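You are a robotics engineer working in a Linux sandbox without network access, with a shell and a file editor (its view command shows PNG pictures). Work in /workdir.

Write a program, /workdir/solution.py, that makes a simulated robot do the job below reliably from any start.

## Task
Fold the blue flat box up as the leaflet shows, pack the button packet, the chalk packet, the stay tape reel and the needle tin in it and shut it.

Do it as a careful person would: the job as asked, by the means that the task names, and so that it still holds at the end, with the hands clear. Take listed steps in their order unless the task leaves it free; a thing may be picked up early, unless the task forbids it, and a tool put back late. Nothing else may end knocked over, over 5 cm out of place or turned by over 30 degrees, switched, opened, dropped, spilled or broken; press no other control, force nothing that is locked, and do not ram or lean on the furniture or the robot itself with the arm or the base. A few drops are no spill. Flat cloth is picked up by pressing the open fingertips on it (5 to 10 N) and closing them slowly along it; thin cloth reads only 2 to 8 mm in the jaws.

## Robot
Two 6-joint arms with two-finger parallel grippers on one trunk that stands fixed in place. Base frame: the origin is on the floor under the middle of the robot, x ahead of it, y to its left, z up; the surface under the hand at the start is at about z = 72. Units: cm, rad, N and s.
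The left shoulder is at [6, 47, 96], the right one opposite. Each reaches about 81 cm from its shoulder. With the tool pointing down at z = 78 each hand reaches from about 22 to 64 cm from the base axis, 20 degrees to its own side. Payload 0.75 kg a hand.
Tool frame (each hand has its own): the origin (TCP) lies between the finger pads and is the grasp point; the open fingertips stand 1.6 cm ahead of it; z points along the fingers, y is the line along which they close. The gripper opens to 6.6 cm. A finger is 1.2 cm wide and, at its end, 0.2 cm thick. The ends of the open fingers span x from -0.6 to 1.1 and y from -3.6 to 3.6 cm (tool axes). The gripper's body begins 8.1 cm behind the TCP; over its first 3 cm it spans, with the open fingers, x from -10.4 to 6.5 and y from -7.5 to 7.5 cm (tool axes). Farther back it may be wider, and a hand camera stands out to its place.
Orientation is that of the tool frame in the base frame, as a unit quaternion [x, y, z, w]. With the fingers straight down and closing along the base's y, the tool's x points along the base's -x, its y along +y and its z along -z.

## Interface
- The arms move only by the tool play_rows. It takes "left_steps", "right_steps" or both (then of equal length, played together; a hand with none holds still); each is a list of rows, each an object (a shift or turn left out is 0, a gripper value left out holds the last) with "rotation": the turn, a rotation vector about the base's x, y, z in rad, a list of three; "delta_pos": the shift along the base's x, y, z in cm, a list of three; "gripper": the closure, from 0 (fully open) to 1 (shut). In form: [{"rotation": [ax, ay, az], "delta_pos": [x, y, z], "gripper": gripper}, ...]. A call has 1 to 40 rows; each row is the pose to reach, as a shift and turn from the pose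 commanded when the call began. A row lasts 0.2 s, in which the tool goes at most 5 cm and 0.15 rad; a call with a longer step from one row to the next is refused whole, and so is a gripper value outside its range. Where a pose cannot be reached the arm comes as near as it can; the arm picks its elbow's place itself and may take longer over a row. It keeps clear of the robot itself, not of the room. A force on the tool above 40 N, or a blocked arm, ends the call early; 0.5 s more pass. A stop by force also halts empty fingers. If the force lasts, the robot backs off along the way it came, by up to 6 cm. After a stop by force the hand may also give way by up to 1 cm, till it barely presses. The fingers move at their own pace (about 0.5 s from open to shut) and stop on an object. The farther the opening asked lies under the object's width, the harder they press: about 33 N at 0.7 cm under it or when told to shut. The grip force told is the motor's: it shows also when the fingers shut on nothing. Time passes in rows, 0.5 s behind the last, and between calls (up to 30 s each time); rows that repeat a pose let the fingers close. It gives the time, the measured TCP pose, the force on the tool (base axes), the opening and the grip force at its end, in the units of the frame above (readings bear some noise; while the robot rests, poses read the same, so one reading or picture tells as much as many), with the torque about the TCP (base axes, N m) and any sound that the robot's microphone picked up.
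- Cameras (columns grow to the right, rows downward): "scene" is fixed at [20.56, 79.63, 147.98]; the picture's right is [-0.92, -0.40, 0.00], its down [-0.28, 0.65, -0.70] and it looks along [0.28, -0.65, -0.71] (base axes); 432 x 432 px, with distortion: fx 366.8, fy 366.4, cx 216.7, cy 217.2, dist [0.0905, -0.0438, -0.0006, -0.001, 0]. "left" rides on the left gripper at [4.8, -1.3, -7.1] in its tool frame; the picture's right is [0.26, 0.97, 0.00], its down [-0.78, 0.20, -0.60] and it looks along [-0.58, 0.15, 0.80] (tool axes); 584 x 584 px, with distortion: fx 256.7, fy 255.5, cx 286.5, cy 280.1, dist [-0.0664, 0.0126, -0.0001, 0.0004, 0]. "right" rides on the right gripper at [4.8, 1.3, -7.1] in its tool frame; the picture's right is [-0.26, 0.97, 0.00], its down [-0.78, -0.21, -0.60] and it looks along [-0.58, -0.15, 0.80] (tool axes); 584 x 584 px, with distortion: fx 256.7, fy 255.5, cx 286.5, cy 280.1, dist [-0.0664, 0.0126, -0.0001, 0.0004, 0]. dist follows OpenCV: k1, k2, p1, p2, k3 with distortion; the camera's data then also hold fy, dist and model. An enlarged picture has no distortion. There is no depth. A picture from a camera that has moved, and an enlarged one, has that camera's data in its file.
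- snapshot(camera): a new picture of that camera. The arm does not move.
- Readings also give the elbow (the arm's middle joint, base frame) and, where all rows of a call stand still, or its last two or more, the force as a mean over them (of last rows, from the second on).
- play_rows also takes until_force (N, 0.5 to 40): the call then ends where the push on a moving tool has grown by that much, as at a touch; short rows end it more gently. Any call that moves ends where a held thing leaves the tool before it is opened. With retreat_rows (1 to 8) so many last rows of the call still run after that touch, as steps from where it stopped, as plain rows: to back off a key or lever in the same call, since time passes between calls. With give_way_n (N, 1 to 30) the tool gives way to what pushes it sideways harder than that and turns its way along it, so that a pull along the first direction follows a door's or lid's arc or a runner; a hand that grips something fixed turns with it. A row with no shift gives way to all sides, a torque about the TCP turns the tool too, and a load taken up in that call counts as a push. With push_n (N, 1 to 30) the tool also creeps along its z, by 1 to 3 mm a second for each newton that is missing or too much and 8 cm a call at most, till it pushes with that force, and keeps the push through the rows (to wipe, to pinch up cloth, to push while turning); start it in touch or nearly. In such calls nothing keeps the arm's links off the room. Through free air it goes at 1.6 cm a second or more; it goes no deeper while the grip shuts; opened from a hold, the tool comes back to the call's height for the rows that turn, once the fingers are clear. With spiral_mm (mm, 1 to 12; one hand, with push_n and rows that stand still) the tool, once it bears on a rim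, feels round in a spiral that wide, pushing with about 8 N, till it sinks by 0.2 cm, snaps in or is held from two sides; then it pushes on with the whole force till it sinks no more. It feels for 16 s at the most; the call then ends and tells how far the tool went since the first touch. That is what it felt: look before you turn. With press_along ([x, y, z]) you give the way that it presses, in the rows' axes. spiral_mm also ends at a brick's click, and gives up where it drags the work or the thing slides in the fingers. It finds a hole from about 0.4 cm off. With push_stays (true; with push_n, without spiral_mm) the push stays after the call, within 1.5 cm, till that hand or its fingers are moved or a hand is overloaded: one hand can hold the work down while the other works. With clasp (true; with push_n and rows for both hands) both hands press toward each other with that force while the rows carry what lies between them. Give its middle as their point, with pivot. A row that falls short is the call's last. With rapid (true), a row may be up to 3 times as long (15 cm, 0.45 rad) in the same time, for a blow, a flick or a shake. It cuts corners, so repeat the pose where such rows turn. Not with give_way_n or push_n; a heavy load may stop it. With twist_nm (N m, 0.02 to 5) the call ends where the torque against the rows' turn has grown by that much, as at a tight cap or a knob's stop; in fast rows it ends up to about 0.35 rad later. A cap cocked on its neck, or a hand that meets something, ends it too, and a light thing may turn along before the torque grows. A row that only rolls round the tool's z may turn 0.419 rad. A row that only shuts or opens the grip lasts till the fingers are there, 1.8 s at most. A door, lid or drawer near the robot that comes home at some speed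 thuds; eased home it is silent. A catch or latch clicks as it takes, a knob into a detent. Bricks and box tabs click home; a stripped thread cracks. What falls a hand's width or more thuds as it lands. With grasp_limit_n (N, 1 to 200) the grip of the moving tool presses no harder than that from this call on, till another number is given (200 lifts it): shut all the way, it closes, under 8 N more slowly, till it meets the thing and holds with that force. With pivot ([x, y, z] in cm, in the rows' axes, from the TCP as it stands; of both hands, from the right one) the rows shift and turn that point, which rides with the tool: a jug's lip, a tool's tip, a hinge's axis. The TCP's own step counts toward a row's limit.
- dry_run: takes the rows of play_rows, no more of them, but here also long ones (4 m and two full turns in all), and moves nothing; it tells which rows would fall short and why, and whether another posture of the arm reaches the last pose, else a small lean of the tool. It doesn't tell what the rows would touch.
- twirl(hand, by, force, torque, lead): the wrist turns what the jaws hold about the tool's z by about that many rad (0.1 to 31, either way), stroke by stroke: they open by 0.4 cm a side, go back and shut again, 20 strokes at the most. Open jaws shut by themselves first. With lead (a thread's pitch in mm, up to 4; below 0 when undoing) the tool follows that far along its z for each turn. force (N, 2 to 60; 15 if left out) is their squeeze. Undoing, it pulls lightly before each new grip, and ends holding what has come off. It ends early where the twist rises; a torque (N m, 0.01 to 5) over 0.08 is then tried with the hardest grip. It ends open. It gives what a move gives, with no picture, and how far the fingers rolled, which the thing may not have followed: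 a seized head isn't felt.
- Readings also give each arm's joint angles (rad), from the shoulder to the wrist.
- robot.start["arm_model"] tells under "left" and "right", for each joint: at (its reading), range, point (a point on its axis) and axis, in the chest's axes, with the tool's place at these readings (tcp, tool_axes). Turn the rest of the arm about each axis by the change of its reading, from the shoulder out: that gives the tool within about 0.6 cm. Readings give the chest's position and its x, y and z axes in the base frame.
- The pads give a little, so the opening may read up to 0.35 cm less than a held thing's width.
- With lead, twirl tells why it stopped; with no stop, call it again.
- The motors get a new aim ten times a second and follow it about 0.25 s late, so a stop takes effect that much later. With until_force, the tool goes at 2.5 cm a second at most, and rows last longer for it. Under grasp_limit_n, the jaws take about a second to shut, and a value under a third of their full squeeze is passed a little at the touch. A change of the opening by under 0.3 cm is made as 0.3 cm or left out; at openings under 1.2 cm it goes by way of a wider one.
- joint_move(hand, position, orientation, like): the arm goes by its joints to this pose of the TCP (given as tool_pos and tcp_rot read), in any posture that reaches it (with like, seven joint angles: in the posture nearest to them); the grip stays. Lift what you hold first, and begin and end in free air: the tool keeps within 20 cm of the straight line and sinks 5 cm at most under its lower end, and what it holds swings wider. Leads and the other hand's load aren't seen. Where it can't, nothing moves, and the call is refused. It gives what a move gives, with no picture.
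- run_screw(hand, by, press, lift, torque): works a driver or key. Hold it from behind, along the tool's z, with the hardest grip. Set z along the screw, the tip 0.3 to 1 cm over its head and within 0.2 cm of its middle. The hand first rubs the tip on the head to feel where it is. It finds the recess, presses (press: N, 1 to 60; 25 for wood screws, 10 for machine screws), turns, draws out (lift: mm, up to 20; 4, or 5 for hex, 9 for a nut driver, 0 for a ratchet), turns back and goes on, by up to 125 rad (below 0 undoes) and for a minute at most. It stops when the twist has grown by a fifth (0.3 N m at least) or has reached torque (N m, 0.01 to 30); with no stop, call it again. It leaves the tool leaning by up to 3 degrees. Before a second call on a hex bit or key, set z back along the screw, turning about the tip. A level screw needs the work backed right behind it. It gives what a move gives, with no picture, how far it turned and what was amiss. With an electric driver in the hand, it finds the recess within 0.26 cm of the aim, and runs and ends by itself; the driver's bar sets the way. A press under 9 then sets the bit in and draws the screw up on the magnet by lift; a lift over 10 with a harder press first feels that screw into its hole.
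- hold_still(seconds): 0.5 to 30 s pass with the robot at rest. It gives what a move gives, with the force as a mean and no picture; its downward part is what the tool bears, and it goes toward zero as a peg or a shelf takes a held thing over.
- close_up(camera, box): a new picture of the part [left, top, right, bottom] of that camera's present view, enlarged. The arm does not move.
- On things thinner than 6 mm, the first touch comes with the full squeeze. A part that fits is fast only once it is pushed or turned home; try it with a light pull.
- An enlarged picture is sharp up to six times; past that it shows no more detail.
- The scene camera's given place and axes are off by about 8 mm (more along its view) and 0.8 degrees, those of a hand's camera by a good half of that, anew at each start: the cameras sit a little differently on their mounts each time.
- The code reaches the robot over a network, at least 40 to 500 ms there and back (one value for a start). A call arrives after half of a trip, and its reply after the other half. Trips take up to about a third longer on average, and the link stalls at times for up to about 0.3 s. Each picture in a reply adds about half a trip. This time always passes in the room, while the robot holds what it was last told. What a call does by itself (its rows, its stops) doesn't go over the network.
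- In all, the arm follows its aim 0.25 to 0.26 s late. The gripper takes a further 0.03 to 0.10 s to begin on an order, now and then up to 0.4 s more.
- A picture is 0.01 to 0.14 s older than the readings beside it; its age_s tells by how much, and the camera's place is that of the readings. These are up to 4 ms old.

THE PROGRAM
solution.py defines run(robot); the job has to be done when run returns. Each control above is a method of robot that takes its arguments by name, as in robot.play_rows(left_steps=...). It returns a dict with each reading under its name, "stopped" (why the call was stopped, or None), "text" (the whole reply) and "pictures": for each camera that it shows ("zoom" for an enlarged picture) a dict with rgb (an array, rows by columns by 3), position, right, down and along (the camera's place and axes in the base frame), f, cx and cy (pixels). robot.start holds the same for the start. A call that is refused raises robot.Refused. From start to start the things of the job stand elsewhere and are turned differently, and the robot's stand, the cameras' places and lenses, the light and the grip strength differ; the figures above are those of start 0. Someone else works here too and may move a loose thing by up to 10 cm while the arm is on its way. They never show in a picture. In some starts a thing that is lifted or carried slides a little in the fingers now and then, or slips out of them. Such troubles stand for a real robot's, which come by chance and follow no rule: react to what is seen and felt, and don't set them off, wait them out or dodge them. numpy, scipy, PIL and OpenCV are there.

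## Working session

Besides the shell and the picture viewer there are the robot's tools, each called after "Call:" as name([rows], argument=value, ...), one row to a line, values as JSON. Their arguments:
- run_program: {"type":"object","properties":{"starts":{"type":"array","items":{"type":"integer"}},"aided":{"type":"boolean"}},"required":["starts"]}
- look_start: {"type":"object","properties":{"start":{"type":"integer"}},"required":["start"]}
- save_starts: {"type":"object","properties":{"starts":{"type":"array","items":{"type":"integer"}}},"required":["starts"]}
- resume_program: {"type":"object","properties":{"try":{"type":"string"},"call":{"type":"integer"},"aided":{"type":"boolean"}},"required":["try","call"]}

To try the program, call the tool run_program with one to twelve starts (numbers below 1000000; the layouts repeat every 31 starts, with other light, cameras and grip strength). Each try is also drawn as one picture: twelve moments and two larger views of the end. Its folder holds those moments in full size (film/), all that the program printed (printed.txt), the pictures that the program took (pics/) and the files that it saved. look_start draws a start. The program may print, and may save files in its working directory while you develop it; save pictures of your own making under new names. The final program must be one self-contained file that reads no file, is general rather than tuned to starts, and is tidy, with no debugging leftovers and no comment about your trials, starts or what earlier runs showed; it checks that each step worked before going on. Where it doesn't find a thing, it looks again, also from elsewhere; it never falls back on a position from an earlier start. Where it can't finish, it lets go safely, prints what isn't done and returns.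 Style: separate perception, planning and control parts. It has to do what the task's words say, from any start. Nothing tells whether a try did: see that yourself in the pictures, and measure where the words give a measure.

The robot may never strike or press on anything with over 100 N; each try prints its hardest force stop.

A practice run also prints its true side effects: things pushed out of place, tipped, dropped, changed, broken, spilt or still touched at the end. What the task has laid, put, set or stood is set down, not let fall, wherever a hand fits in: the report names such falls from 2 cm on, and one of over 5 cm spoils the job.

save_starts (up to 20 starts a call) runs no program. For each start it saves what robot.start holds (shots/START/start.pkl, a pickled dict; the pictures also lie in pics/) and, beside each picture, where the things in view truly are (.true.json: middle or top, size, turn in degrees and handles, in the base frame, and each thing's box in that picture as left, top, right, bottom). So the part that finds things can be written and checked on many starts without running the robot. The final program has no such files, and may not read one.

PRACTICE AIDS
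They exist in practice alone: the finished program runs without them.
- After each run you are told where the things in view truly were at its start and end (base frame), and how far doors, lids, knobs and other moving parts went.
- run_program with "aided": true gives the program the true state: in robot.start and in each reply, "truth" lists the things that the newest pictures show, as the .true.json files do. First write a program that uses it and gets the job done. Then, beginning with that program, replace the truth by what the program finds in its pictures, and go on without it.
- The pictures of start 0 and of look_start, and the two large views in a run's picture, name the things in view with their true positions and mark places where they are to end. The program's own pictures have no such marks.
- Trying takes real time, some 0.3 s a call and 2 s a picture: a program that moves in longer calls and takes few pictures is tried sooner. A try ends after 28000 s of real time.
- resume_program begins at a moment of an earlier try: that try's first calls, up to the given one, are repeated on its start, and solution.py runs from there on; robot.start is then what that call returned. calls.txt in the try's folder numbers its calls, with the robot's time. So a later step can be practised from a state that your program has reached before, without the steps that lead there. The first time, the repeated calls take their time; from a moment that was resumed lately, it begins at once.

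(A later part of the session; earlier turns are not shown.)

```bash
cd /workdir && cat src/o_packer.py
```

```text
# ---------------------------------------------------------------- control: packing and shutting

class Packer(Folder):
    """Brings the items into the folded tray with whichever hand suits."""

    def __init__(self, robot):
        super().__init__(robot)
        self.items = wanted_items()

    def relocate(self, rate):
        """Slide the tray, with whatever lies in it, to the site that is rated best; False if there is none."""
        self.tries["relocate"] += 1
        for arm in self.taught if self.tries["relocate"] < 10 else []:
            if move := relocation(self.carton, self.room, arm.hand, arm.linkage, arm.joints, rate):
                self.perform(move)
                return True
        return False

    def calibrate(self, arm):
        """Learn the other arm's errors from pictures of the tray, whose place is known."""
        self.park(self.other(arm))
        for _ in range(2):
            pictures = self.tour(arm, self.carton.pose([0, 2, 3]), 7)
            trial = self.tracker.expecting(self.carton, 0.2, 0.5, {})
            trial.fit(pictures, (40, 40, 30, 30, 20, 20, 14, 10, 7, 5, 3, 3))
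            if rim_share(trial, pictures) > 0.55:
                self.taught.append(arm)
                return self.tracker.adopt(trial)
        raise Trouble(f"the {arm.hand} hand's camera did not make out the box")

    def support(self, point, item=None):
        """The point, at the height of what the item would stand on there."""
        height = TABLE_Z
        if (np.abs(self.carton.pose.inverse()(point)[:2]) < [9.2, 7.4]).all():
            below = [other for other in self.others(item) if np.linalg.norm((other.pose.p - point)[:2]) < 2.0]
            height = TABLE_Z + CARD + ITEM_HEIGHT * len(below)
        elif self.board and np.abs(self.board.inverse()(point)[:2]).max() < BOARD_SIDE / 2:
            height = BOARD_Z
        return np.array([*point[:2], height])

    def spot(self, item, picture, middle, radius):
        """Note where the item lies, if the picture shows it within the radius; a paler item taken to be there is not."""
        camera, rank = self.tracker.camera(picture)[0], self.items.index(item)
        taken = [other.pose.p for other in self.others(item) if other in self.items[:rank]]
        pose, score = TopView(picture, camera, self.support(middle, item), radius, taken).find(item)
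        if score > 0.4 and abs(self.support(pose.p, item)[2] - pose.p[2]) > 0.1:
            pose, score = TopView(picture, camera, self.support(pose.p, item), 3.0, taken).find(item)
        if score < (0.7 if radius > 2.5 else 0.6):
            return False
        item.pose = pose
        item.place = self.carton.pose.inverse() @ pose if is_inside(item, self.carton) else None
        for other in self.others(item):
            if same_spot(other.pose.p, pose.p):
                other.pose = other.place = None
        return True

    def spot_near(self, item, picture, middle):
        """Whether the picture shows the item at or near the spot; else it is sought all round."""
        if self.spot(item, picture, middle, 6.0) or self.spot(item, picture, middle, 2.0):
            return True
        self.search([item], middle)
        return False

    def views_of(self, target):
        return self.overviews(target, [self.right, self.left] if target[1] < 0 and self.right in self.taught
                              else [self.left, self.right])

    def search(self, items, first):
        """Look for these items anew, and for any others not yet found: about a spot, in the tray, on the board, all round."""
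        for item in items:
            item.pose = item.place = None
        spots = [first, self.carton.pose.p, self.supply]
        ring = [middle + 16 * turn_deg(EZ, bearing)[:, 0] for middle in (first, spots[-1]) for bearing in range(0, 360, 72)]
        views = ((picture, target) for targets, count in ((spots, 3), (ring, 1)) for target in targets
                 for picture in islice(self.views_of(self.support(target)), count))
        while not all(item.pose for item in self.items) and (view := next(views, None)):
            for item in self.items:
                if not item.pose:
                    self.spot(item, *view, 15.0)

    def loose_items(self):
        return [item for item in self.items if item.pose and not item.place]

    def others(self, item):
        for other in self.items:
            if other.place:
                other.pose = self.carton.pose @ other.place
        return [other for other in self.items if other.pose and other is not item]

    def next_transfer(self, todo):
        """The ease, hand, way and item of the next transfer; None if the tray has been moved instead.

        An item that reaches no free place wherever the tray stands is laid on top of another.
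        """
        linkages, others = self.tracker.linkages, self.others(None)
        grips = {item: grips_for(self.carton, item, self.others(item), linkages, self.room) for item in todo}
        tops = [tuple(item.place.p + ITEM_HEIGHT * EZ) for item in others if item.place and item.place.p[2] < 1]
        for places in filter(None, (free_places(self.carton, others), tops)):
            plan = packing_plan(self.carton, grips, places, linkages, self.room)
            if not plan or (not self.tries["relocate"] and (len(plan) < len(todo) or plan[0][0] < 0.2)):
                if self.relocate(lambda sites: packing_scores(sites, linkages, places, list(grips.values()))):
                    return None
            if plan:
                return plan[0]
        raise Trouble(f"the {todo[0].name} cannot be brought to the box")

    def pack(self):
        self.search(self.loose_items(), self.supply)
        self.fetch()
        self.recount()
        self.fetch()
        if missing := [item.name for item in self.items if not item.place]:
            raise Trouble(f"the {missing[0]} is not in the box")

    def recount(self):
        """See that the packed items that lie open to view are still there; one that shows nowhere else is taken to be."""
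        self.look([self.carton], 2, 8, {})
        unseen = {item: item.pose for item in self.others(None)
                  if item.place and self.support(item.pose.p, item)[2] < item.pose.p[2] + 1}
        for picture in islice(self.views_of(self.carton.pose.p), 3):
            if not (unseen := {item: pose for item, pose in unseen.items() if not self.spot(item, picture, pose.p, 2.0)}):
                break
        self.search(unseen, self.carton.pose.p)
        for item, pose in unseen.items():
            if not item.pose:
                item.pose, item.place = pose, self.carton.pose.inverse() @ pose

    def fetch(self):
        """Bring in the items that have been found outside the tray."""
        while todo := [item for item in self.loose_items() if self.tries[item.name] < 12]:
            if transfer := self.next_transfer(todo):
                _, hand, way, item = transfer
                if self.arms[hand] in self.taught:
                    self.transfer(item, self.arms[hand], way)
                else:
                    self.calibrate(self.arms[hand])
                    self.search(todo, np.mean([item.pose.p for item in todo], 0))

    def lies_as_planned(self, item, arm):
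        """Whether the hand's camera shows the item, and those beside it, about where they were."""
        picture, before = arm.snapshot(), {other: other.pose for other in self.loose_items()}
        if not self.spot_near(item, picture, item.pose.p):
            return False
        for other, pose in before.items():
            if other is not item and other.pose:
                self.spot(other, picture, pose.p, 6.0)
        return all(other.pose and np.linalg.norm(other.pose.p - pose.p) < 1.5 for other, pose in before.items())

    def transfer(self, item, arm, way):
        """Bring an item along the way, unless something is found to have moved, and see where it has got to."""
        self.tries[item.name] += 1
        self.park(self.other(arm))
        planned = item.pose
        if not self.travel(arm, way.merit(arm.linkage, self.room)[0][0, 0]) or not self.lies_as_planned(item, arm):
            return
        shift, spun = item.pose.p - planned.p, wrap_deg(4 * (item.pose.yaw - planned.yaw)) / 4
        if abs(spun) > 15:
            return
        start = Pose(way.poses[0].p + shift, turn_deg(EZ, spun) @ way.poses[0].R)
        path = densified([start, Pose([*start.p[:2], way.poses[1].p[2]], start.R), *way.poses[2:-1]], 2.0)
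        place, undisturbed = self.carton.pose.inverse() @ way.poses[-1], True
        with suppress(Mishap):
            self.pick(arm, item, start)
            self.play(arm, path + path[-1:] * 2, holding=True)
            if undisturbed := self.glance(arm, 1.5):
                self.set_down(arm, self.carton.pose @ place)
        if arm.is_holding:
            self.put_back(arm, path, start)
        released = arm.pose([TIP_X, 0, 1.0])
        arm.glide(arm.pose.shifted(EZ * max(0.5, CARRY_Z + 1 - arm.pose.p[2])), opening=arm.opening + 0.1, rest=0)
        arm.grip(FULL_OPENING, grasp_limit_n=200)
        self.spot_near(item, arm.snapshot(), released)
        if not undisturbed:
            self.look([self.carton], 5, 20, {})
        if not item.place:
            self.search([other for other in self.loose_items() if other is not item], self.supply)

    def lower(self, arm, pose):
        """Come straight down to a pose, the last part gently; False if something is in the way well above it."""
        above = pose.shifted(1.7 * EZ)
        if not arm.glide(Pose([*pose.p[:2], arm.pose.p[2]], pose.R), above, step=1.0, holding=arm.is_holding):
            return False
        arm.settle(above, 0.15, 2)
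        for _ in range(3):
            arm.glide(pose, step=0.35, until_force=9)
            if arm.force[2] > 5 or arm.pose.p[2] < pose.p[2] + 0.15:
                break
        return arm.pose.p[2] < pose.p[2] + 1.1

    def pick(self, arm, item, pose):
        """Grip an item lightly, with the fingertips just off the ground; lower if they have closed above it before."""
        if self.lower(arm, pose.shifted(-0.4 * EZ * min(2, self.tries["empty", item.name]))):
            if arm.force[2] > 4:
                arm.glide(arm.loaded(arm.force).shifted(0.6 * EZ))
            self.play(arm, [arm.pose] * 3, 0.0, grasp_limit_n=10)
            if 3.2 < arm.opening < 5.6:
                return
            self.tries["empty", item.name] += arm.opening < 3.2
            arm.grip(FULL_OPENING, grasp_limit_n=200)
        item.failed_grips.append(pose.R[:, 1])
        raise Mishap

    def set_down(self, arm, pose):
        if not self.lower(arm, pose.shifted(-0.1 * EZ)):
            raise Mishap
        arm.play([arm.pose] * 3, arm.opening + 1.1, grasp_limit_n=200)

    def put_back(self, arm, path, start):
        back = path[np.argmin([pose_gap(arm.pose, pose) for pose in path])::-1]
        arm.glide(*[pose for pose in back if pose.p[2] > CARRY_Z - 0.1] or back[:1], holding=True)
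        self.lower(arm, start)
        arm.play([arm.pose] * 3, FULL_OPENING, grasp_limit_n=200)


class Job(Packer):
    """Shuts the lid with both hands, one in front of the box and one behind it."""

    front = behind = None

    def shutting_site(self):
        """Have the box where both hands reach it, and give each its part."""
        while True:
            self.front, self.behind = (self.arms[hand] for hand in shutting_hands(self.carton.pose.yaw))
            ease = min(easiest(plan(self.carton), arm.linkage, self.room, arm.joints)[2]
                       for plan, arm in ((tuck_ways, self.front), (hook_ways, self.behind)))
            if ease > max(0.05, 0.22 - 0.03 * self.tries["relocate"]) or not self.relocate(
                    lambda sites: packing_scores(sites, self.tracker.linkages, [], [])):
                break
        if ease < 0:
            raise Trouble("no place was found for the box that both hands reach")

    def trace(self, keys, step):
        """Take the front hand through poses, each with its opening."""
        arm = self.front
        for pose, opening, _ in keys:
            path = densified([arm.pose, pose], step, 0.07)
            self.play(arm, path + path[-1:] * 2, [*np.linspace(arm.opening, opening, len(path) + 1)[1:], opening, opening])

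    def see_lid(self, cartons, pictures):
        """See how the lid stands while a hand holds the back wall; it is like one of the cartons."""
        priors = [self.tracker.expecting(carton, 0.5, 3, {"back wall": 2.5, "lid": 7, "lid flap": 7}) for carton in cartons]
        pictures = [*pictures, self.front.snapshot(), self.behind.snapshot()]
        shares = {trial: (rim_share(trial, pictures), rim_share(trial, pictures, "lid"))
                  for trial in (follow_carton(prior, pictures) for prior in priors)}
        best = max(shares, key=lambda trial: sum(shares[trial]))
        if min(shares[best]) < 0.6:
            raise Mishap
        self.tracker.adopt(best)

    def bring_lid_over(self, hook, stance):
        """The front hand backs the tray while the other one pushes the lid over, and then rises above the lid."""
        tuck = tuck_ways(self.carton)[list(STANCES).index(stance)]
        self.descend(self.front, tuck, *tuck_parts(self.carton, stance)["back"][0][:2])
        self.descend(self.behind, hook, hook.poses[0], HOOK_OPENING)
        path = hook.poses[1:]
        for _ in range(3):
            parts = tuck_parts(self.carton, stance)
            if not self.behind.glide(*path, step=0.7, rest=3) or self.behind.force[2] > 13:
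                self.behind.unload()
                raise Mishap
            for _ in range(2):
                self.front.settle(parts["back"][0][0], 0.2, 1)
                self.behind.settle(path[-1], 0.15, 1)
            self.trace(parts["rise"][:1], 1.5)
            picture = self.front.snapshot()
            self.trace(parts["rise"][1:], 1.5)
            self.see_lid([self.carton.changed(AJAR)], [picture])
            if lid_slope(self.carton) > 138:
                return
            reached, wanted = (hook_pose(state, *hook.stance) for state in (self.carton, self.carton.changed(AJAR)))
            path = [self.behind.pose.shifted(np.clip(wanted.p - reached.p, -1.5, 1.5))]
            self.trace(parts["rise"][:1] + tuck_parts(self.carton, stance)["back"], 1.0)
        raise Mishap

    def tuck_flap(self, stance):
        """Tuck the flap in and let go of the lid to see whether it stays; if not, bend the flap farther."""
        for deeper in (0.0, 0.35, 0.7):
            ajar, parts = self.carton, tuck_parts(self.carton, stance, deeper)
            self.trace(parts["meet"], 0.8)
            self.trace(parts["tuck"] + parts["free"], 0.4)
            self.trace(parts["meet"][:1] + parts["rise"][1:], 1.5)
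            self.see_lid([ajar.changed(TUCKED), ajar], [])
            if is_tucked(self.carton):
                return
        raise Mishap

    def press_home(self, stance):
        """Hold the lid down flush for a while, so that its creases settle."""
        over, home = tuck_parts(self.carton, stance)["home"]
        self.trace([over], 1.5)
        self.trace([home], 0.4)
        self.front.wait(30)

    def close_lid(self):
        self.park(self.behind)
        tuck = self.reach(self.front, tuck_ways)
        hook = tuck and self.reach(self.behind, hook_ways, [self.front])
        if not hook:
            return
        before = self.carton.angles
        with suppress(Mishap):
            self.bring_lid_over(hook, tuck.stance)
            self.tuck_flap(tuck.stance)
            self.press_home(tuck.stance)
        self.leave(self.front, 3.0)
        self.park(self.front)
        self.leave(self.behind, 4.0)
        spreads = {"back wall": 1.5, "lid": 5} if is_tucked(self.carton) else {"back wall": 7, "lid": 10, "lid flap": 8}
        self.look([self.carton.changed({**before, **angles}) for angles in (SPRUNG_OPEN, SHUT, {})], 1.0, 5, spreads)

    def press_lid(self):
        self.park(self.behind)
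        if way := self.reach(self.front, home_ways):
            with suppress(Mishap):
                self.press_home(way.stance)
            self.leave(self.front, 3.0)
            self.look([self.carton], 1.0, 5, {"lid": 5})

    def shut(self):
        self.note_board(0.0 if all(item.place for item in self.items) else ITEM_HEIGHT)
        while not is_tucked(self.carton):
            self.tries["shut"] += 1
            if self.tries["shut"] > 5:
                raise Trouble("the lid would not stay down")
            self.shutting_site()
            if self.right not in self.taught:
                self.calibrate(self.right)
            self.close_lid()
        for _ in range(3):
            if lid_slope(self.carton) < FLUSH:
                self.press_lid()
        self.park(self.left)

    def persist(self, step):
        """Do a step of the job; after trouble let go, find the box anew and take the step up where it stands."""
        for _ in range(3):
            try:
                return step()
            except Trouble:
                self.let_go()
                self.look([self.carton], 5, 20, {name: 10 for name in FOLDS if self.carton.angles[name] > 3})
        return step()

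    def undone(self):
        """What is still to be done, as far as it is known."""
        folded = is_rolled(self.carton) and self.body.clicks >= 2
        return (["folding the box up with both tabs home"] * (not folded)
                + [f"packing the {item.name}" for item in self.items if not item.place]
                + ["shutting the lid flush"] * int(lid_slope(self.carton) < FLUSH))


def run(robot):
    job = Job(robot)
    try:
        job.survey()
        for step in (job.fold, job.pack, job.shut):
            job.persist(step)
    except Trouble as trouble:
        print(f"Stopped, because {trouble}.")
        job.let_go()
    undone = job.undone()
    print(f"Not done: {', '.join(undone)}." if undone else "The box is folded, packed and shut.")
```

```bash
cd /workdir && cat dev/dev.py dev/whole.py dev/pk.py mk.py; cat src/b_carton.py
```

```text
import sys, pickle, time, base64, zlib, traceback
np.set_printoptions(precision=2, suppress=True, linewidth=170)
LOG=open('log.txt','w'); TRUTH={}; FRESH=[]; NV=[0]
def log(*a):
    print(*a,file=LOG); LOG.flush()
def short(n): return n.replace('blue flat box','').strip() or 'box'
ABBR={n:''.join(w[0] for w in n.split()).upper() for n in FOLDS}; ABBR['lid']='LID'; ABBR['lid flap']='FLAP'
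_call=Body.call; CALLS=[]
def _logged(self,control,**a):
    try: r=_call(self,control,**a)
    except Trouble as t: log('   REFUSED',str(t)[:100],{k:np.round(v,2) for k,v in a.items() if k in('position','like')},self.readings['left_joint angles']); raise
    CALLS.append((control,a,{k:v for k,v in r.items() if k not in('pictures','truth')}))
    if r.get('truth'):
        FRESH[:]=[short(t['name']) for t in r['truth']]
        for t in r['truth']: TRUTH[short(t['name'])]=t
    extra=[l[:130] for l in r['text'].split('\n') if not l.startswith(('left_','right_','chest','clock','left joints','right joints','stops so far')) and 'as much as was asked' not in l]
    if control in('play_rows','joint_move','hold_still') and (extra or r['stopped']): log('   !',self.robot._n-1+OFFSET[0],control,r['stopped'] or '',[e for e in extra if not r['stopped'] or r['stopped'][:20] not in e])
    return r
Body.call=_logged
def fmt(angles): return ' '.join(f'{ABBR[n]}={v:.0f}' for n,v in angles.items() if abs(v)>1.5)
def truth_line():
    if 'box' not in TRUTH: return ''
    b=TRUTH['box']; return f"T({b['centre'][0]},{b['centre'][1]},{b['yaw']:.0f}{' tilt %d'%b['tilt'] if b['tilt'] else ''}) "+fmt({n:TRUTH[n]['now'] for n in FOLDS if n in FRESH and 'now' in TRUTH[n]})
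def est(B,tag=''):
    c=B.carton; log(f"#{B.body.robot._n-1} {tag} E({c.pose.p[0]:.1f},{c.pose.p[1]:.1f},{c.pose.yaw:.1f}) {fmt(c.angles)} | {truth_line()}")
def state(B,arm,tag,frame,aim=None):
    p=frame.inverse()@arm.pose; s=''
    if aim is not None: s=f'err {frame.R.T@(arm.pose.p-aim.p)} {np.degrees(frame.R.T@rotvec_of(arm.pose.R@aim.R.T)).round(1)}'
    log(f"#{B.body.robot._n-1} {tag} tip {p([TIP_X,0,TIP_Z])} {s} F {(frame.R.T@arm.force).round(0)} w {arm.opening} g {B.body.readings[arm.hand+'_grip_force']:.0f} | {truth_line()}")
def draw(pic,cam,carton):
    im=pic.rgb.copy(); ch,pts,J,e=edge_evidence(pic,cam,carton,3)
    for uv,m in zip(pic.project(pts,cam),e): cv2.circle(im,tuple(int(v) for v in uv*16),16,(255,255,0) if abs(m)<2.5 else (255,0,0),-1,cv2.LINE_AA,4)
    return im
def save(im,tag):
    NV[0]+=1; cv2.imwrite(f'v_{NV[0]:03d}_{tag}.jpg',im[...,::-1])
DETAIL=True; DRAW=False; VERB=0; LAST=[]
_conv=is_convincing
def is_convincing(tracker,pictures,folds):
    r=_conv(tracker,pictures,folds); LAST[:]=[len(pictures),rim_share(tracker,pictures)]
    if not r: log('   unsure',len(pictures),f'{LAST[1]:.2f}',{ABBR[n]:(round(tracker.carton.angles[n]),*map(int,tracker.agreement(pictures,fold=n))) for n in folds})
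    if DRAW or not r:
        for p in pictures[-2 if len(pictures)==2 else -1:]: save(draw(p,tracker.camera(p)[0],tracker.carton),'fit')
    return r
_perform=Folder.perform; _glance=Bench.glance; _play=Arm.play; _easiest=easiest; EASE=[None]; NM=[0]; STOP=[None]
def easiest(*a):
    r=_easiest(*a); EASE[0]=(r[0],round(r[2],2)); return r
def diffs(B):
    c=B.carton; b=TRUTH.get('box'); o=[]
    for n in FOLDS:
        t=TRUTH[n].get('now') if n in TRUTH and n in FRESH else None
        if abs(c.angles[n])>2.5 or abs(t or 0)>2.5: o.append(f"{ABBR[n]}{c.angles[n]:.0f}"+(f"/{t:.0f}" if t is not None and abs(t-c.angles[n])>2.5 else '' if t is not None else '?'))
    return f"({c.pose.p[0]:.1f},{c.pose.p[1]:.1f},{c.pose.yaw:.0f})"+(f"[{b['centre'][0]-c.pose.p[0]:.1f},{b['centre'][1]-c.pose.p[1]:.1f},{wrap_deg(b['yaw']-c.pose.yaw):.0f}] " if b else ' ')+' '.join(o)
class Halt(Exception): pass
def perform(B,move):
    if STOP[0] and STOP[0](B,move): raise Halt
    checkpoint(B,f'm{B.count:02d}',quiet=True); n=B.body.robot._n-1+OFFSET[0]; B.count+=1; NOTE[:]=[]
    global VERB
    VERB={'wall top':('FW','WT'),'inner wall':('FW','WT','IW'),'left lid wing':('LLW',),'right lid wing':('RLW',)}.get(move.name,0) if DETAIL and (move.skill in('overbend','roll') or move.name=='wall top' and move.skill=='pinch') else 0
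    try: _perform(B,move)
    finally: VERB=0; log(f"m{B.count-1:02d} #{n} {move.skill} {ABBR.get(move.name,'')}{'>(%.0f,%.0f,%.0f)'%(*move.goal.p[:2],move.goal.yaw) if move.goal else ''} {' '.join(NOTE)} v{LAST[0]}:{LAST[1]:.2f} {diffs(B)}")
LAST[:]=[0,0]; NOTE=[]
def glance(B,arm,*a):
    NOTE.append(f'e{EASE[0]}'.replace(' ','')); p=B.carton.pose; r=_glance(B,arm,*a); g=pose_gap(p,B.carton.pose)
    if not r or g>.15: NOTE.append(f'glance {g:.2f}' if r else 'MOVED')
    return r
def play(arm,poses,*a,**k):
    r=_play(arm,poses,*a,**k)
    if VERB: R=arm.tracker.carton.pose.R; P=arm.tracker.carton.pose.inverse()@arm.pose; log(f"  #{arm.body.robot._n-1+OFFSET[0]} {arm.hand[0]} {sys._getframe(1).f_code.co_name[:5]}/{sys._getframe(2).f_code.co_name[:5]} tip {P([TIP_X,0,TIP_Z])} el {np.degrees(np.arcsin(-arm.pose.R[2,2])):.0f} B {arm.tracker.carton.pose.R.T[:2]@(np.array(TRUTH['box']['centre'])-arm.tracker.carton.pose.p) if 'box' in TRUTH else ''}{TRUTH['box']['tilt'] if 'box' in TRUTH else ''} F {(R.T@arm.force).round()} M {(R.T@arm.torque).round(1)} w {arm.opening} | "+(truth_line() if VERB is True else ' '.join(f"{ABBR[n]}={TRUTH[n]['now']:.0f}" for n in FOLDS if ABBR[n] in VERB and n in FRESH)))
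    return r
Folder.perform=perform; Bench.glance=glance; Arm.play=play; Bench.count=0
def _mis(self,*a): NOTE.append('MISHAP:'+sys._getframe(1).f_code.co_name+'/'+sys._getframe(2).f_code.co_name)
Mishap.__init__=_mis
def peek(B,point,size=28,tag='peek'):
    w=B.first['scene']; cam=B.tracker.camera(w)[0]; uv=w.project(np.array(point,float),cam); h=size/2*w.focal[0]/np.linalg.norm(point-cam.p)
    c=np.clip(uv-h,0,w.size-1-2*h); r=B.body.call('close_up',camera='scene',box=[int(v) for v in(*c,*(c+2*h))]); save(r['pictures']['zoom']['rgb'],tag)
def handpic(B,arm,tag='hand'): save(B.body.call('snapshot',camera=arm.hand)['pictures'][arm.hand]['rgb'],tag)
def checkpoint(B,name,extra=None,quiet=False):
    B.body.call('hold_still',seconds=0.5); n=B.body.robot._n-1
    t=B.tracker; pose=lambda p:(p.p,p.R)
    d=dict(errors=t.errors,cov=t.cov,carton=(pose(t.carton.pose),t.carton.angles),truth=TRUTH,fresh=FRESH,room=B.room.__dict__,extra=extra,more=dict(count=B.count,tries=dict(B.tries),clicks=B.body.clicks,taught=len(B.taught),board=pose(B.board) if B.board else None,items=[(i.pose and pose(i.pose),i.place and pose(i.place)) for i in getattr(B,'items',[])]),readings={k:v for k,v in B.body.readings.items() if k.startswith(('left_','right_'))},start=B.start)
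    open(f'ck_{name}_{n+OFFSET[0]}.pkz','wb').write(zlib.compress(pickle.dumps(d)))
    if not quiet: log('checkpoint',name,n+OFFSET[0])
OFFSET=[0]
class Shim:
    def __init__(s,robot,start): s.__dict__.update(_r=robot,start=start)
    def __getattr__(s,k): return getattr(s._r,k)
def begin(robot,cls=None):
    cls=cls or Folder
    if not globals().get('CK'):
        B=cls(robot); B.start={k:v for k,v in robot.start.items() if k!='truth'}
        B.start['pictures']={k:{**v,'rgb':np.zeros_like(v['rgb'])} for k,v in B.start['pictures'].items()}
        for t in robot.start.get('truth',[]): TRUTH[short(t['name'])]=t; FRESH.append(short(t['name']))
        return B
    d=pickle.loads(zlib.decompress(base64.b64decode(CK))); B=cls(Shim(robot,d['start'])); B.start=d['start']; B.body.readings.update(d['readings'])
    t=B.tracker; t.errors=d['errors']; t.cov=d['cov']; t.carton=Carton(Pose(*d['carton'][0]),d['carton'][1]); TRUTH.update(d['truth']); FRESH[:]=d['fresh']; B.room.__dict__.update(d['room']); B.extra=d['extra']
    m=d.get('more')
    if m: B.count=m['count']; B.tries=Counter(m['tries']); B.body.clicks=m['clicks']; B.taught=[B.left,B.right][:m.get('taught',1+bool(m['tries'].get('calibrate')))]; B.board=Pose(*m['board']) if m['board'] else None
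    for i,(a,b) in zip(getattr(B,'items',[]),(m or {}).get('items',[])): i.pose=a and Pose(*a); i.place=b and Pose(*b)
    OFFSET[0]=CKN-(robot._n-1)
    return B
def run(robot):
    t0=time.time(); B=begin(robot,globals().get('Job'))
    try: experiment(B)
    except Halt: log('halt')
    except Trouble as t: log('TROUBLE',t)
    except Exception: log(traceback.format_exc())
    pickle.dump(CALLS,open('calls.pkl','wb'))
    log(f"end #{robot._n-1} clock {B.body.readings['clock']} real {time.time()-t0:.0f}")
def experiment(B):
    whole(B)
ITEMS=('button packet','needle tin','chalk packet','stay tape reel')
def item_truth(n):
    t=TRUTH.get(n); return f"T({t['centre'][0]},{t['centre'][1]},{t['centre'][2]} y{t['yaw']:.0f} t{t['tilt']}){'' if n in FRESH else '?'}" if t else ''
_find=TopView.find; SC=[0]
def find(V,item):
    r=_find(V,item); SC[0]=r[1]; return r
TopView.find=find
_spot=Packer.spot; SAVED=[None]
def spot(B,item,picture,middle,radius):
    r=_spot(B,item,picture,middle,radius); t=TRUTH.get(item.name)
    log(f"  #{B.body.robot._n-1+OFFSET[0]} spot {item.name[:6]} {picture.camera[0]} r{radius:.0f} {SC[0]:.2f}",(f"at {item.pose.p.round(1)} err {(item.pose.p+[0,0,.85]-t['centre']).round(1) if t else ''} {'' if item.is_round or not t else round(wrap_deg(2*(item.pose.yaw-t['yaw']))/2)} {'IN %s'%item.place.p.round(1) if item.place else ''}" if r else 'NO '+item_truth(item.name)))
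    if SAVED[0] is not picture and (PICS or not r or SC[0]<.75): SAVED[0]=picture; save(picture.rgb,'spot_'+item.name[:4])
    return r
Packer.spot=spot; PICS=False
_transfer=Packer.transfer
def transfer(B,item,arm,way):
    checkpoint(B,f't{B.count:02d}',quiet=True); B.count+=1; NOTE[:]=[]
    log(f"t{B.count-1:02d} #{B.body.robot._n-1+OFFSET[0]} {item.name} {arm.hand} lean {np.degrees(np.arccos(-way.poses[0].R[2,2])):.0f} e{way.merit(arm.linkage,B.room)[1][0]:.2f} to {B.carton.pose.inverse()(way.foot.p).round(1)}")
    try: _transfer(B,item,arm,way)
    finally: log('   ',' '.join(NOTE),item_truth(item.name),diffs(B))
Packer.transfer=transfer
_cal=Packer.calibrate
def calibrate(B,arm):
    _cal(B,arm); log(f"#{B.body.robot._n-1+OFFSET[0]} calibrated",np.degrees(B.tracker.offsets(arm.hand)).round(1),B.tracker.errors[BLOCK[arm.hand]][6:9].round(2),'sd',np.degrees(np.sqrt(np.diag(B.tracker.cov)[BLOCK[arm.hand]][:6])).round(2),diffs(B))
Packer.calibrate=calibrate
def nr(B): return f"#{B.body.robot._n-1+OFFSET[0]}"
def lid_truth(): return ' '.join(f"{ABBR[n]}={TRUTH[n]['now']:.0f}{'' if n in FRESH else '?'}" for n in ('back wall','lid','lid flap','left lid wing','right lid wing') if n in TRUTH and 'now' in TRUTH[n])
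def lid_est(B): return ' '.join(f"{ABBR[n]}{B.carton.angles[n]:.0f}" for n in ('back wall','lid','lid flap'))
_see=Job.see_lid; _close=Job.close_lid; _press_lid=Job.press_lid; _let=Bench.let_go; _trace=Job.trace; _fc=follow_carton; TR=[]
def follow_carton(prior,pictures):
    r=_fc(prior,pictures); TR.append((r,pictures)); del TR[:-3]; return r
def see_lid(B,cartons,pictures):
    try: _see(B,cartons,pictures)
    finally: seen(B,cartons)
def seen(B,cartons):
    log('  ',nr(B),'see',[f"{lid_slope(t.carton):.0f}:{rim_share(t,p):.2f}+{rim_share(t,p,'lid'):.2f}" for t,p in TR[-len(cartons):]],lid_est(B),'|',lid_truth())
    for p in TR[-1][1][-2:]: save(draw(p,B.tracker.camera(p)[0],B.carton),'see')
def trace(B,keys,step):
    for k in keys:
        _trace(B,[k],step); NOTE.append(f"{TRUTH['lid']['now']+TRUTH['back wall']['now']:.0f}/{TRUTH['lid flap']['now']:.0f}{'' if 'lid flap' in FRESH else '?'}" if 'lid' in TRUTH else '')
def close_lid(B):
    checkpoint(B,f'c{B.count:02d}',quiet=True); B.count+=1; NOTE[:]=[]; log(f'c{B.count-1:02d}',nr(B),'close',B.front.hand)
    try: _close(B)
    finally:
        log('   ',' '.join(NOTE)); log('   ',f'v{LAST[0]}:{LAST[1]:.2f}',lid_est(B),'|',lid_truth(),diffs(B)[:32])
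        for p in TR[-1][1][-2:]: save(draw(p,B.tracker.camera(p)[0],B.carton),'shut')
def press_lid(B):
    _press_lid(B); log(nr(B),'press lid',lid_est(B),'|',lid_truth())
def let_go(B):
    log(nr(B),'LET GO',sys.exc_info()[1]); _let(B)
Job.see_lid=see_lid; Job.close_lid=close_lid; Job.press_lid=press_lid; Bench.let_go=let_go; Job.trace=trace
def whole(B):
    if not globals().get('CK'): B.survey(); log(diffs(B))
    if not any(i.pose for i in B.items): B.persist(B.fold); checkpoint(B,'folded')
    if not all(i.place for i in B.items): B.persist(B.pack); checkpoint(B,'packed')
    B.persist(B.shut); log('undone',B.undone())
#!/usr/bin/env python3
"""mk.py experiment.py [run checkpoint] : dev build.  mk.py final : tidy build"""
import sys,glob,zlib,base64,os
src=''.join(open(f).read() for f in sorted(glob.glob('/workdir/src/*.py')))
if sys.argv[1]!='final':
    src+=open('/workdir/dev/dev.py').read()+'\n'+''.join(open(f).read()+'\n' for f in sys.argv[1].split(','))
    if len(sys.argv)>2:
        r=(sys.argv[2].split('s')+['*'])[:2]; f=glob.glob(f'/workdir/runs/{int(r[0]):03d}_start{r[1]}/ck_{sys.argv[3]}_*.pk?')[0]; n=int(f[:-4].split('_')[-1])
        n=max(int(l.split()[0]) for l in open(os.path.dirname(f)+'/calls.txt') if 'hold_still' in l and int(l.split()[0])<=n)
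        src+=f"\nCK={base64.b64encode((zlib.compress(open(f,'rb').read()) if f[-1]=='l' else open(f,'rb').read()))!r}\nCKN={n}\n"; print('resume',f.split('/')[-2],n)
compile(src,'solution.py','exec'); open('/workdir/solution.py','w').write(src)


# ---------------------------------------------------------------- the carton's design

TABLE_Z = 72.0
CARD = 0.3


class Panel:
    """One stiff piece of the blank, in the blank's flat coordinates (x across, y toward the lid)."""

    def __init__(self, parent, hinge, out, outline):
        self.parent = parent
        self.hinge = np.array([*hinge, 0.0])
        self.out = np.array([*out, 0.0])
        self.axis = np.cross(self.out, EZ)
        self.outline = anticlockwise(outline)
        self.length = float((self.outline @ self.out[:2]).max() - self.hinge @ self.out)


def mirrored(points, sign):
    return [(sign * x, y) for x, y in points]


def both_halves(points):
    return list(points) + mirrored(points, -1)[::-1]


def design_panels():
    panels = {
        "floor": Panel(None, (0, 0), (0, 1), both_halves([(9.15, -7.4), (9.15, 7.4)])),
        "front wall": Panel("floor", (0, -7.4), (0, -1), both_halves([(9.2, -12.1), (9.2, -7.4)])),
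        "wall top": Panel("front wall", (0, -12.1), (0, -1), both_halves([(8.8, -12.8), (8.8, -12.1)])),
        "inner wall": Panel("wall top", (0, -12.8), (0, -1), both_halves([(8.55, -17.27), (8.83, -12.8)])),
        "back wall": Panel("floor", (0, 7.4), (0, 1), both_halves([(9.15, 7.4), (9.15, 12.1)])),
        "lid": Panel("back wall", (0, 12.1), (0, 1), both_halves([(8.75, 12.1), (8.75, 25.85)])),
        "lid flap": Panel("lid", (0, 25.85), (0, 1), both_halves([(8.2, 25.85), (7.15, 29.85)])),
    }
    for name, s in (("left", -1), ("right", 1)):
        panels[name + " side"] = Panel("floor", (s * 9.15, 0), (s, 0), mirrored(
            [(9.15, -7.05), (13.85, -7.05), (13.85, 7.05), (9.15, 7.05)], s))
        panels[name + " front ear"] = Panel(name + " side", (s * 11.55, -7.05), (0, -1), mirrored(
            [(9.45, -7.05), (9.45, -13.05), (12.7, -13.05), (13.7, -11.0), (13.7, -7.05)], s))
        panels[name + " back ear"] = Panel(name + " side", (s * 11.55, 7.05), (0, 1), mirrored(
            [(9.5, 7.05), (13.7, 7.05), (13.7, 10.5), (12.7, 12.45), (9.5, 12.45)], s))
        panels[name + " lid wing"] = Panel("lid", (s * 8.7, 20.3), (s, 0), mirrored(
            [(8.7, 12.7), (9.4, 12.8), (10.2, 13.3), (11.0, 14.2), (11.8, 15.4), (12.6, 17.0),
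             (12.6, 23.7), (8.7, 25.2)], s))
    return panels


PANELS = design_panels()
FOLDS = [name for name in PANELS if name != "floor"]
TAB_SPAN = (3.2, 6.85)
SLOTS = [np.array(mirrored([(3.2, -6.95), (6.85, -6.95), (6.85, -6.5), (3.2, -6.5)], s)) for s in (-1, 1)]


def lineage(name):
    """The creases between the floor and this panel."""
    return [] if name == "floor" else lineage(PANELS[name].parent) + [name]


SIDES, EARS, WINGS = ([name for name in FOLDS if name.endswith(kind)] for kind in ("side", "ear", "wing"))
LOCKED = {name: 90.0 for name in lineage("inner wall") + SIDES + [ear for ear in EARS if "front" in ear]}


def is_rolled(carton):
    """The front wall stays upright only when its inner wall is rolled down over the ears."""
    return carton.angles["front wall"] > 79


def hinge_frame(name, along=0.0):
    """In flat coordinates: origin on the crease, x out over the panel, z out of its inner face."""
    panel = PANELS[name]
    return Pose(panel.hinge + along * panel.axis, np.column_stack([panel.out, -panel.axis, EZ]))


class Carton:
    """Where the carton is (pose of its floor's mid-plane) and how far each crease is folded."""

    def __init__(self, pose, angles=None):
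        self.pose = pose
        self.angles = {name: 0.0 for name in FOLDS}
        self.angles.update(angles or {})

    @staticmethod
    def on_table(x, y, yaw, angles=None):
        return Carton(Pose([x, y, TABLE_Z + CARD / 2], turn_deg(EZ, yaw)), angles)

    def changed(self, angles=None, pose=None):
        return Carton(pose or self.pose, {**self.angles, **(angles or {})})

    def placements(self):
        """For each panel, the pose that takes its flat coordinates to the base frame."""
        placed = {"floor": self.pose}
        for name in FOLDS:
            panel = PANELS[name]
            placed[name] = placed[panel.parent] @ Pose.about(panel.hinge, panel.axis * np.radians(self.angles[name]))
        return placed

    def crease(self, name, along=0.0):
        """The crease's frame in the base frame, as it rides on the parent panel."""
        return self.placements()[PANELS[name].parent] @ hinge_frame(name, along)

    def corners(self):
        placed = self.placements()
        return {name: placed[name](np.pad(PANELS[name].outline, ((0, 0), (0, 1)))) for name in PANELS}


# ---------------------------------------------------------------- the things to be packed

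ITEM_HEIGHT = 1.7


class Item:
    """A thing to pack: its size, the range of its tints, and where it lies (pose of the middle of its foot)."""

    def __init__(self, name, length, width, green, yellow):
        self.name, self.length, self.width, self.green, self.yellow = name, length, width, green, yellow
        self.is_round, self.pose, self.place, self.failed_grips = length == width, None, None, []

    def has_tint(self, tint):
        low, high = zip(self.green, self.yellow)
        return ((tint > low) & (tint < high)).all(-1)

    def outline(self, count=40):
        """Points round the rim, and the outward direction at each."""
        if self.is_round:
            normals = spin(2, np.arange(count) * 2 * np.pi / count)[..., 0]
            return normals * self.width / 2, normals
        normals = np.repeat([EX, EY, -EX, -EY], count // 4, axis=0)
        along = np.cross(EZ, normals) * np.tile(np.linspace(-0.85, 0.85, count // 4), 4)[:, None]
        return (normals + along) * [self.length / 2, self.width / 2, 0], normals


def wanted_items():
    """Those with a strong colour come first: under glare they may pass for the pale ones, but not the other way round."""
    return [Item("button packet", 5.2, 3.8, (-3.0, -0.42), (-0.5, 3.0)),
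            Item("needle tin", 4.1, 4.1, (0.2, 3.0), (-0.6, 0.6)),
            Item("chalk packet", 4.8, 4.2, (-0.3, 0.12), (-0.1, 3.0)),
            Item("stay tape reel", 4.4, 4.4, (-0.2, 0.1), (-0.3, 0.25))]
```

```bash
cd /workdir && cat tmp/t.py && sed -n 700,960p runs/084_start97/calls.txt | cut -c1-150 | awk '{printf "%s|", $0} NR%4==0{print ""}' | head -70; ls runs/084_start97/pics | sed -n '1,400p' | tr '\n' ' ' | sed 's/[0-9]*_[a-z]*.json//g' | cut -c1-2500
```

```text
import zlib,pickle,glob,sys,types,json,time
exec(''.join(open(f).read() for f in sorted(glob.glob('/workdir/src/*.py'))))
np.set_printoptions(precision=2,suppress=True,linewidth=190)
def bench(run,name):
    r=(str(run).split('s')+['*'])[:2]
    f=glob.glob(f'/workdir/runs/{int(r[0]):03d}_start{r[1]}/ck_{name}_*.pk?')[0]; d=open(f,'rb').read(); d=pickle.loads(d if f[-1]=='l' else zlib.decompress(d)); B=Job(types.SimpleNamespace(start=d['start']))
    B.body.readings.update(d['readings']); t=B.tracker; t.errors=d['errors']; t.cov=d['cov']; t.carton=Carton(Pose(*d['carton'][0]),d['carton'][1]); B.room.__dict__.update(d['room']); B.extra=d['extra']; m=d.get('more')
    if m: B.tries=Counter(m['tries']); B.body.clicks=m['clicks']; B.board=Pose(*m['board']) if m['board'] else None
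    for i,(a,b) in zip(B.items,(m or {}).get('items',[])): i.pose=a and Pose(*a); i.place=b and Pose(*b)
    return B
def shot(s):
    st=pickle.load(open(f'/workdir/shots/{s}/start.pkl','rb')); B=Job(types.SimpleNamespace(start=st)); T={}
    for f in glob.glob(f'/workdir/shots/{s}/pics/*.true.json'):
        d=json.load(open(f)); d=d if isinstance(d,list) else d.get('things',d)
        for t in d: T[t['name']]=t
    b=T['blue flat box']; B.tracker.carton=Carton.on_table(*b['centre'][:2],b['yaw']); B.T=T
    B.room.learn(bare_table(B.tracker,[B.first['scene']]),B.carton); return B
def survey_pics(run):
    r=(str(run).split('s')+['*'])[:2]
    return [Picture(c,d,j) for c,j,d in pickle.load(open(glob.glob(f'/workdir/runs/{int(r[0]):03d}_start{r[1]}/pics.pkl')[0],'rb'))]
def truth(s):
    T={}
    for f in glob.glob(f'/workdir/shots/{s}/pics/*.true.json'):
        d=json.load(open(f)); d=d if isinstance(d,list) else d.get('things',d)
        for t in d: T[t['name']]=t
    return T
def topview(a): return np.ascontiguousarray(a[::-1,::-1].swapaxes(0,1)[::1,:])
def layout(s):
    B=shot(s); T=B.T; bd=T.get('trimmings board') or dict(centre=np.mean([T[n]['centre'] for n in('button packet','chalk packet')],0),yaw=T['chalk packet']['yaw']); P=Pose(bd['centre'],turn_deg(EZ,bd['yaw'])); e=B.room.edge
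    bare=bare_table(B.tracker,[B.first['scene']])|np.uint8((GRID_X>e)&(GRID_X<max(64,e+43))&(GRID_Y<50)&(GRID_Y>bd['centre'][1]-14))
    bare[covered_cells([P(rectangle(17,17))])>0]=0; B.room=Room(); B.room.learn(bare,B.carton); B.board=P; B.note_board(2.2); return B

def rdir(run):
    r=(str(run).split('s')+['*'])[:2]; return glob.glob(f'/workdir/runs/{int(r[0]):03d}_start{r[1]}')[0]
def calls(run): return pickle.load(open(rdir(run)+'/calls.pkl','rb'))
def load_pic(f,cam,j):
    d=json.load(open(f[:-3]+'json')); d['rgb']=cv2.imread(f)[...,::-1].copy(); return Picture(cam,d,j)
def run_pics(run,lo,hi,B=None):
    "pictures of calls lo..hi (calls.txt numbering), fingers hidden if B is given"
    fs=[f for f in sorted(glob.glob(rdir(run)+'/pics/*.png'),key=lambda f:int(f.split('/')[-1].split('_')[0])) if not f.split('/')[-1].startswith('000')]; out=[]; R={}; k=0
    for n,(c,a,r) in enumerate(calls(run),1):
        R.update(r)
        if c in('snapshot','close_up'):
            if lo<=n<=hi:
                cam=a['camera']; p=load_pic(fs[k],cam,None if cam=='scene' else np.array(R[cam+'_joint angles'])[JOINTS]); p.n=n; p.file=fs[k]
                if cam!='scene':
                    p.opening=R[cam+'_grip_width']
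                    if B: p.hide_fingers(B.tracker.mount(cam),p.opening,6)
                out.append(p)
            k+=1
    return out
def first_pics(run,B):
    o=[load_pic(rdir(run)+f'/pics/000_{c}.png',c,None if c=='scene' else B.first[c].joints) for c in('scene','left')]; o[1].hide_fingers(B.tracker.mount('left'),6.6,20); return o
def draw(pic,tr,carton=None):
    im=pic.rgb.copy(); cam=tr.camera(pic)[0]; ch,pts,J,e=edge_evidence(pic,cam,carton or tr.carton,3)
    for uv,m in zip(pic.project(pts,cam),e): cv2.circle(im,tuple(int(v) for v in uv*16),24,(255,255,0) if abs(m)<2.5 else (255,0,0),-1,cv2.LINE_AA,4)
    return im
def sheet(ims,c=4,s=400):
    ims=[cv2.resize(np.uint8(i),(s,s),interpolation=cv2.INTER_AREA) for i in ims]; ims+=[ims[0]*0]*(-len(ims)%c)
    cv2.imwrite('/workdir/tmp/s.png',np.vstack([np.hstack(ims[i:i+c]) for i in range(0,len(ims),c)])[...,::-1])
RUNS=['70s62','70s67','79s68','79s72','80s63','80s71','80s74','80s79']
700 1330.0 s hold_still|701 1331.6 s play_rows|702 1332.6 s play_rows|703 1333.9 s play_rows|
704 1335.3 s play_rows|705 1338.0 s joint_move|706 1338.2 s snapshot|707 1339.7 s joint_move|
708 1339.8 s snapshot|709 1343.0 s joint_move|710 1343.1 s snapshot|711 1344.8 s play_rows|
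712 1345.8 s play_rows|713 1347.3 s play_rows|714 1349.0 s play_rows|715 1350.8 s play_rows|
716 1352.9 s play_rows|717 1353.7 s play_rows|718 1384.4 s hold_still|719 1385.2 s play_rows|
720 1386.5 s play_rows|721 1388.1 s play_rows|722 1389.8 s play_rows|723 1391.9 s joint_move|
724 1392.0 s snapshot|725 1394.5 s joint_move|726 1394.7 s snapshot|727 1409.5 s joint_move|
728 1409.6 s snapshot|729 1411.3 s play_rows|730 1412.4 s play_rows|731 1414.0 s play_rows|
732 1415.5 s play_rows|733 1416.5 s play_rows|734 1417.8 s play_rows|735 1418.8 s play_rows|
736 1421.0 s play_rows|737 1422.0 s play_rows|738 1423.5 s play_rows|739 1425.0 s joint_move|
740 1425.1 s snapshot|741 1427.5 s joint_move|742 1427.6 s snapshot|743 1429.9 s joint_move|
744 1430.0 s snapshot|745 1431.8 s play_rows|746 1432.8 s play_rows|747 1433.9 s play_rows|
748 1435.6 s play_rows|749 1437.1 s play_rows|750 1438.9 s play_rows|751 1440.4 s play_rows|
752 1441.4 s play_rows|753 1472.0 s hold_still|754 1472.8 s play_rows|755 1474.1 s play_rows|
756 1475.6 s play_rows|757 1477.2 s play_rows|758 1479.4 s joint_move|759 1479.5 s snapshot|
760 1481.8 s joint_move|761 1482.0 s snapshot|762 1493.8 s joint_move|763 1494.0 s snapshot|
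764 1495.6 s play_rows|765 1496.7 s play_rows|766 1498.3 s play_rows|767 1499.8 s play_rows|
768 1500.8 s play_rows|769 1502.1 s play_rows|770 1503.1 s play_rows|771 1505.4 s play_rows|
772 1506.5 s play_rows|773 1507.9 s play_rows|774 1509.4 s joint_move|775 1509.6 s snapshot|
776 1511.9 s joint_move|777 1512.0 s snapshot|778 1514.2 s joint_move|779 1514.4 s snapshot|
780 1516.5 s play_rows|781 1517.5 s play_rows|782 1518.6 s play_rows|783 1519.6 s play_rows|
784 1520.7 s play_rows|785 1521.7 s play_rows|786 1523.4 s play_rows|787 1524.7 s play_rows|
788 1525.7 s play_rows|789 1527.1 s play_rows|790 1557.7 s hold_still|791 1559.1 s play_rows|
792 1559.9 s play_rows|793 1562.2 s play_rows|794 1563.5 s play_rows|795 1564.6 s play_rows|
796 1566.1 s play_rows|797 1567.5 s play_rows|798 1571.2 s joint_move|799 1571.3 s snapshot|
800 1573.8 s joint_move|801 1573.9 s snapshot|802 1585.7 s joint_move|803 1586.0 s snapshot|
804 1587.7 s play_rows|805 1588.7 s play_rows|806 1589.8 s play_rows|807 1591.4 s play_rows|
808 1592.9 s play_rows|809 1593.9 s play_rows|810 1595.2 s play_rows|811 1596.3 s play_rows|
812 1597.7 s play_rows|813 1599.0 s play_rows|814 1600.6 s play_rows|815 1601.9 s joint_move|
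816 1602.1 s snapshot|817 1604.1 s joint_move|818 1604.2 s snapshot|819 1606.5 s joint_move|
820 1606.6 s snapshot|821 1608.5 s play_rows|822 1609.6 s play_rows|823 1610.6 s play_rows|
824 1611.7 s play_rows|825 1612.7 s play_rows|826 1614.4 s play_rows|827 1616.1 s play_rows|
828 1617.7 s play_rows|829 1619.4 s play_rows|830 1650.0 s hold_still|831 1651.7 s play_rows|
832 1653.3 s play_rows|833 1655.0 s play_rows|834 1657.0 s play_rows|835 1658.0 s play_rows|
836 1659.3 s play_rows|837 1660.7 s play_rows|838 1662.6 s joint_move|839 1662.8 s snapshot|
840 1664.6 s joint_move|841 1664.7 s snapshot|842 1675.9 s joint_move|843 1676.0 s snapshot|
844 1677.7 s play_rows|845 1678.8 s play_rows|846 1679.8 s play_rows|847 1681.5 s play_rows|
848 1682.9 s play_rows|849 1684.0 s play_rows|850 1685.2 s play_rows|851 1686.3 s play_rows|
852 1687.7 s play_rows|853 1689.0 s play_rows|854 1690.6 s play_rows|855 1692.2 s joint_move|
856 1692.3 s snapshot|857 1694.4 s joint_move|858 1694.5 s snapshot|859 1698.0 s joint_move|
860 1698.2 s snapshot|861 1700.0 s play_rows|862 1701.1 s play_rows|863 1702.2 s play_rows|
864 1703.2 s play_rows|865 1704.3 s play_rows|866 1705.9 s play_rows|867 1707.6 s play_rows|
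868 1709.2 s play_rows|869 1710.9 s play_rows|870 1741.5 s hold_still|871 1743.2 s play_rows|
872 1744.8 s play_rows|873 1746.5 s play_rows|874 1748.1 s play_rows|875 1749.2 s play_rows|
876 1750.4 s play_rows|877 1751.9 s play_rows|878 1753.5 s joint_move|879 1753.6 s snapshot|
880 1755.2 s joint_move|881 1755.4 s snapshot|882 1766.7 s joint_move|883 1766.8 s snapshot|
884 1768.5 s play_rows|885 1769.6 s play_rows|886 1770.6 s play_rows|887 1772.3 s play_rows|
888 1773.8 s play_rows|889 1774.8 s play_rows|890 1776.2 s play_rows|891 1777.3 s play_rows|
892 1779.2 s play_rows|893 1780.4 s play_rows|894 1781.9 s play_rows|895 1783.1 s joint_move|
896 1783.3 s snapshot|897 1785.5 s joint_move|898 1785.7 s snapshot|899 1788.8 s joint_move|
900 1789.0 s snapshot|901 1791.0 s play_rows|902 1792.1 s play_rows|903 1793.2 s play_rows|
904 1794.2 s play_rows|905 1795.3 s play_rows|906 1797.0 s play_rows|907 1798.6 s play_rows|
908 1800.3 s play_rows|909 1802.0 s play_rows|910 1832.6 s hold_still|911 1834.2 s play_rows|
912 1835.9 s play_rows|913 1837.5 s play_rows|914 1839.2 s play_rows|915 1840.3 s play_rows|
916 1841.5 s play_rows|917 1843.0 s play_rows|918 1844.5 s joint_move|919 1844.7 s snapshot|
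920 1846.3 s joint_move|921 1846.4 s snapshot|922 1858.1 s joint_move|923 1858.2 s snapshot|
924 1860.0 s play_rows|925 1861.1 s play_rows|926 1862.1 s play_rows|927 1863.8 s play_rows|
928 1865.2 s play_rows|929 1866.3 s play_rows|930 1867.7 s play_rows|931 1868.8 s play_rows|
932 1870.6 s play_rows|933 1871.9 s play_rows|934 1873.3 s play_rows|935 1875.1 s joint_move|
936 1875.2 s snapshot|937 1877.6 s joint_move|938 1877.8 s snapshot|939 1881.2 s joint_move|
940 1881.4 s snapshot|941 1883.3 s play_rows|942 1884.3 s play_rows|943 1885.4 s play_rows|
944 1886.4 s play_rows|945 1887.5 s play_rows|946 1888.7 s play_rows|947 1890.0 s play_rows|
948 1890.9 s play_rows|949 1892.3 s play_rows|950 1893.1 s play_rows|951 1923.8 s hold_still|
952 1925.3 s play_rows|953 1927.4 s play_rows|954 1929.1 s play_rows|955 1930.0 s play_rows|
956 1931.1 s play_rows|957 1932.1 s play_rows|958 1934.0 s play_rows|959 1936.0 s joint_move|
960 1936.2 s snapshot| 000_left.png  000_right.png  000_scene.png  003_scene.png  004_left.png  006_left.png  009_left.png  011_left.png  013_left.png  016_left.png  019_left.png  021_left.png  024_zoom.png  026_left.png  029_left.png  031_left.png  053_left.png  055_left.png  058_left.png  085_left.png  088_left.png  090_left.png  1000_left.png  1002_left.png  1004_left.png  1025_left.png  1027_left.png  1029_left.png  1048_left.png  1050_left.png  1052_left.png  1054_zoom.png  1056_left.png  1058_left.png  1060_left.png  1062_left.png  1064_left.png  1068_left.png  1081_left.png  1083_left.png  1085_left.png  108_left.png  1108_left.png  110_left.png  1110_left.png  1112_left.png  1114_zoom.png  1116_left.png  1136_left.png  1138_left.png  113_left.png  1140_left.png  1159_left.png  1161_left.png  1163_left.png  1183_left.png  1185_left.png  1187_left.png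  1189_left.png  1191_left.png  1204_left.png  1206_left.png  1209_right.png  1211_right.png  1213_right.png  1216_right.png  1218_right.png  1220_right.png  1222_right.png  1224_right.png  1226_right.png  1229_left.png  1232_left.png  1240_left.png  1248_left.png  1251_right.png  1256_right.png  1266_right.png  1269_left.png  1276_left.png  1284_left.png  1288_right.png  1295_right.png  129_left.png  1303_right.png  1307_left.png  1309_left.png  1311_left.png  1313_zoom.png  1315_left.png  1318_right.png  1320_left.png  132_left.png  1336_left.png  1338_left.png  1341_right.png  1343_left.png  1359_left.png  135_left.png  1361_left.png  1364_right.png  1366_left.png  1379_left.png  1382_left.png  1385_right.png  1387_left.png  1399_right.png  1401_right.png  1402_left.png  1413_right.png  1414_left.png  1425_right.png  1426_left.png  1438_right.png  1439_left.png  1447_left.png  1449_left.png  1452_right.png  1454_left.png  1465_right.png  1467_right.png  1468_left.png  1476_left.png  1478_left.png  1486_left.png  1488_left.png  1490_left.png  1492_zoom.png  149_left.png  1501_left.png  1503_left.png  1511_left.png  1513_left.png  151_left.png  154_left.png  171_left.png  174_left.png  176_left.png  199_left.png  201_left.png  203_left.png  220_left.png  222_left.png  225_left.png  243_left.png  245_left.png  247_left.png  264_left.png  267_left.png  269_left.png  284_left.png  286_left.png  288_left.png  307_left.png  309_left.png  311_left.png  330_left.png  332_left.png  334_left.png  352_left.png  354_left.png  356_left.png  374_left.png  376_left.png  379_left.png  392_left.png  394_left.png  396_left.png  417_left.png 
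```

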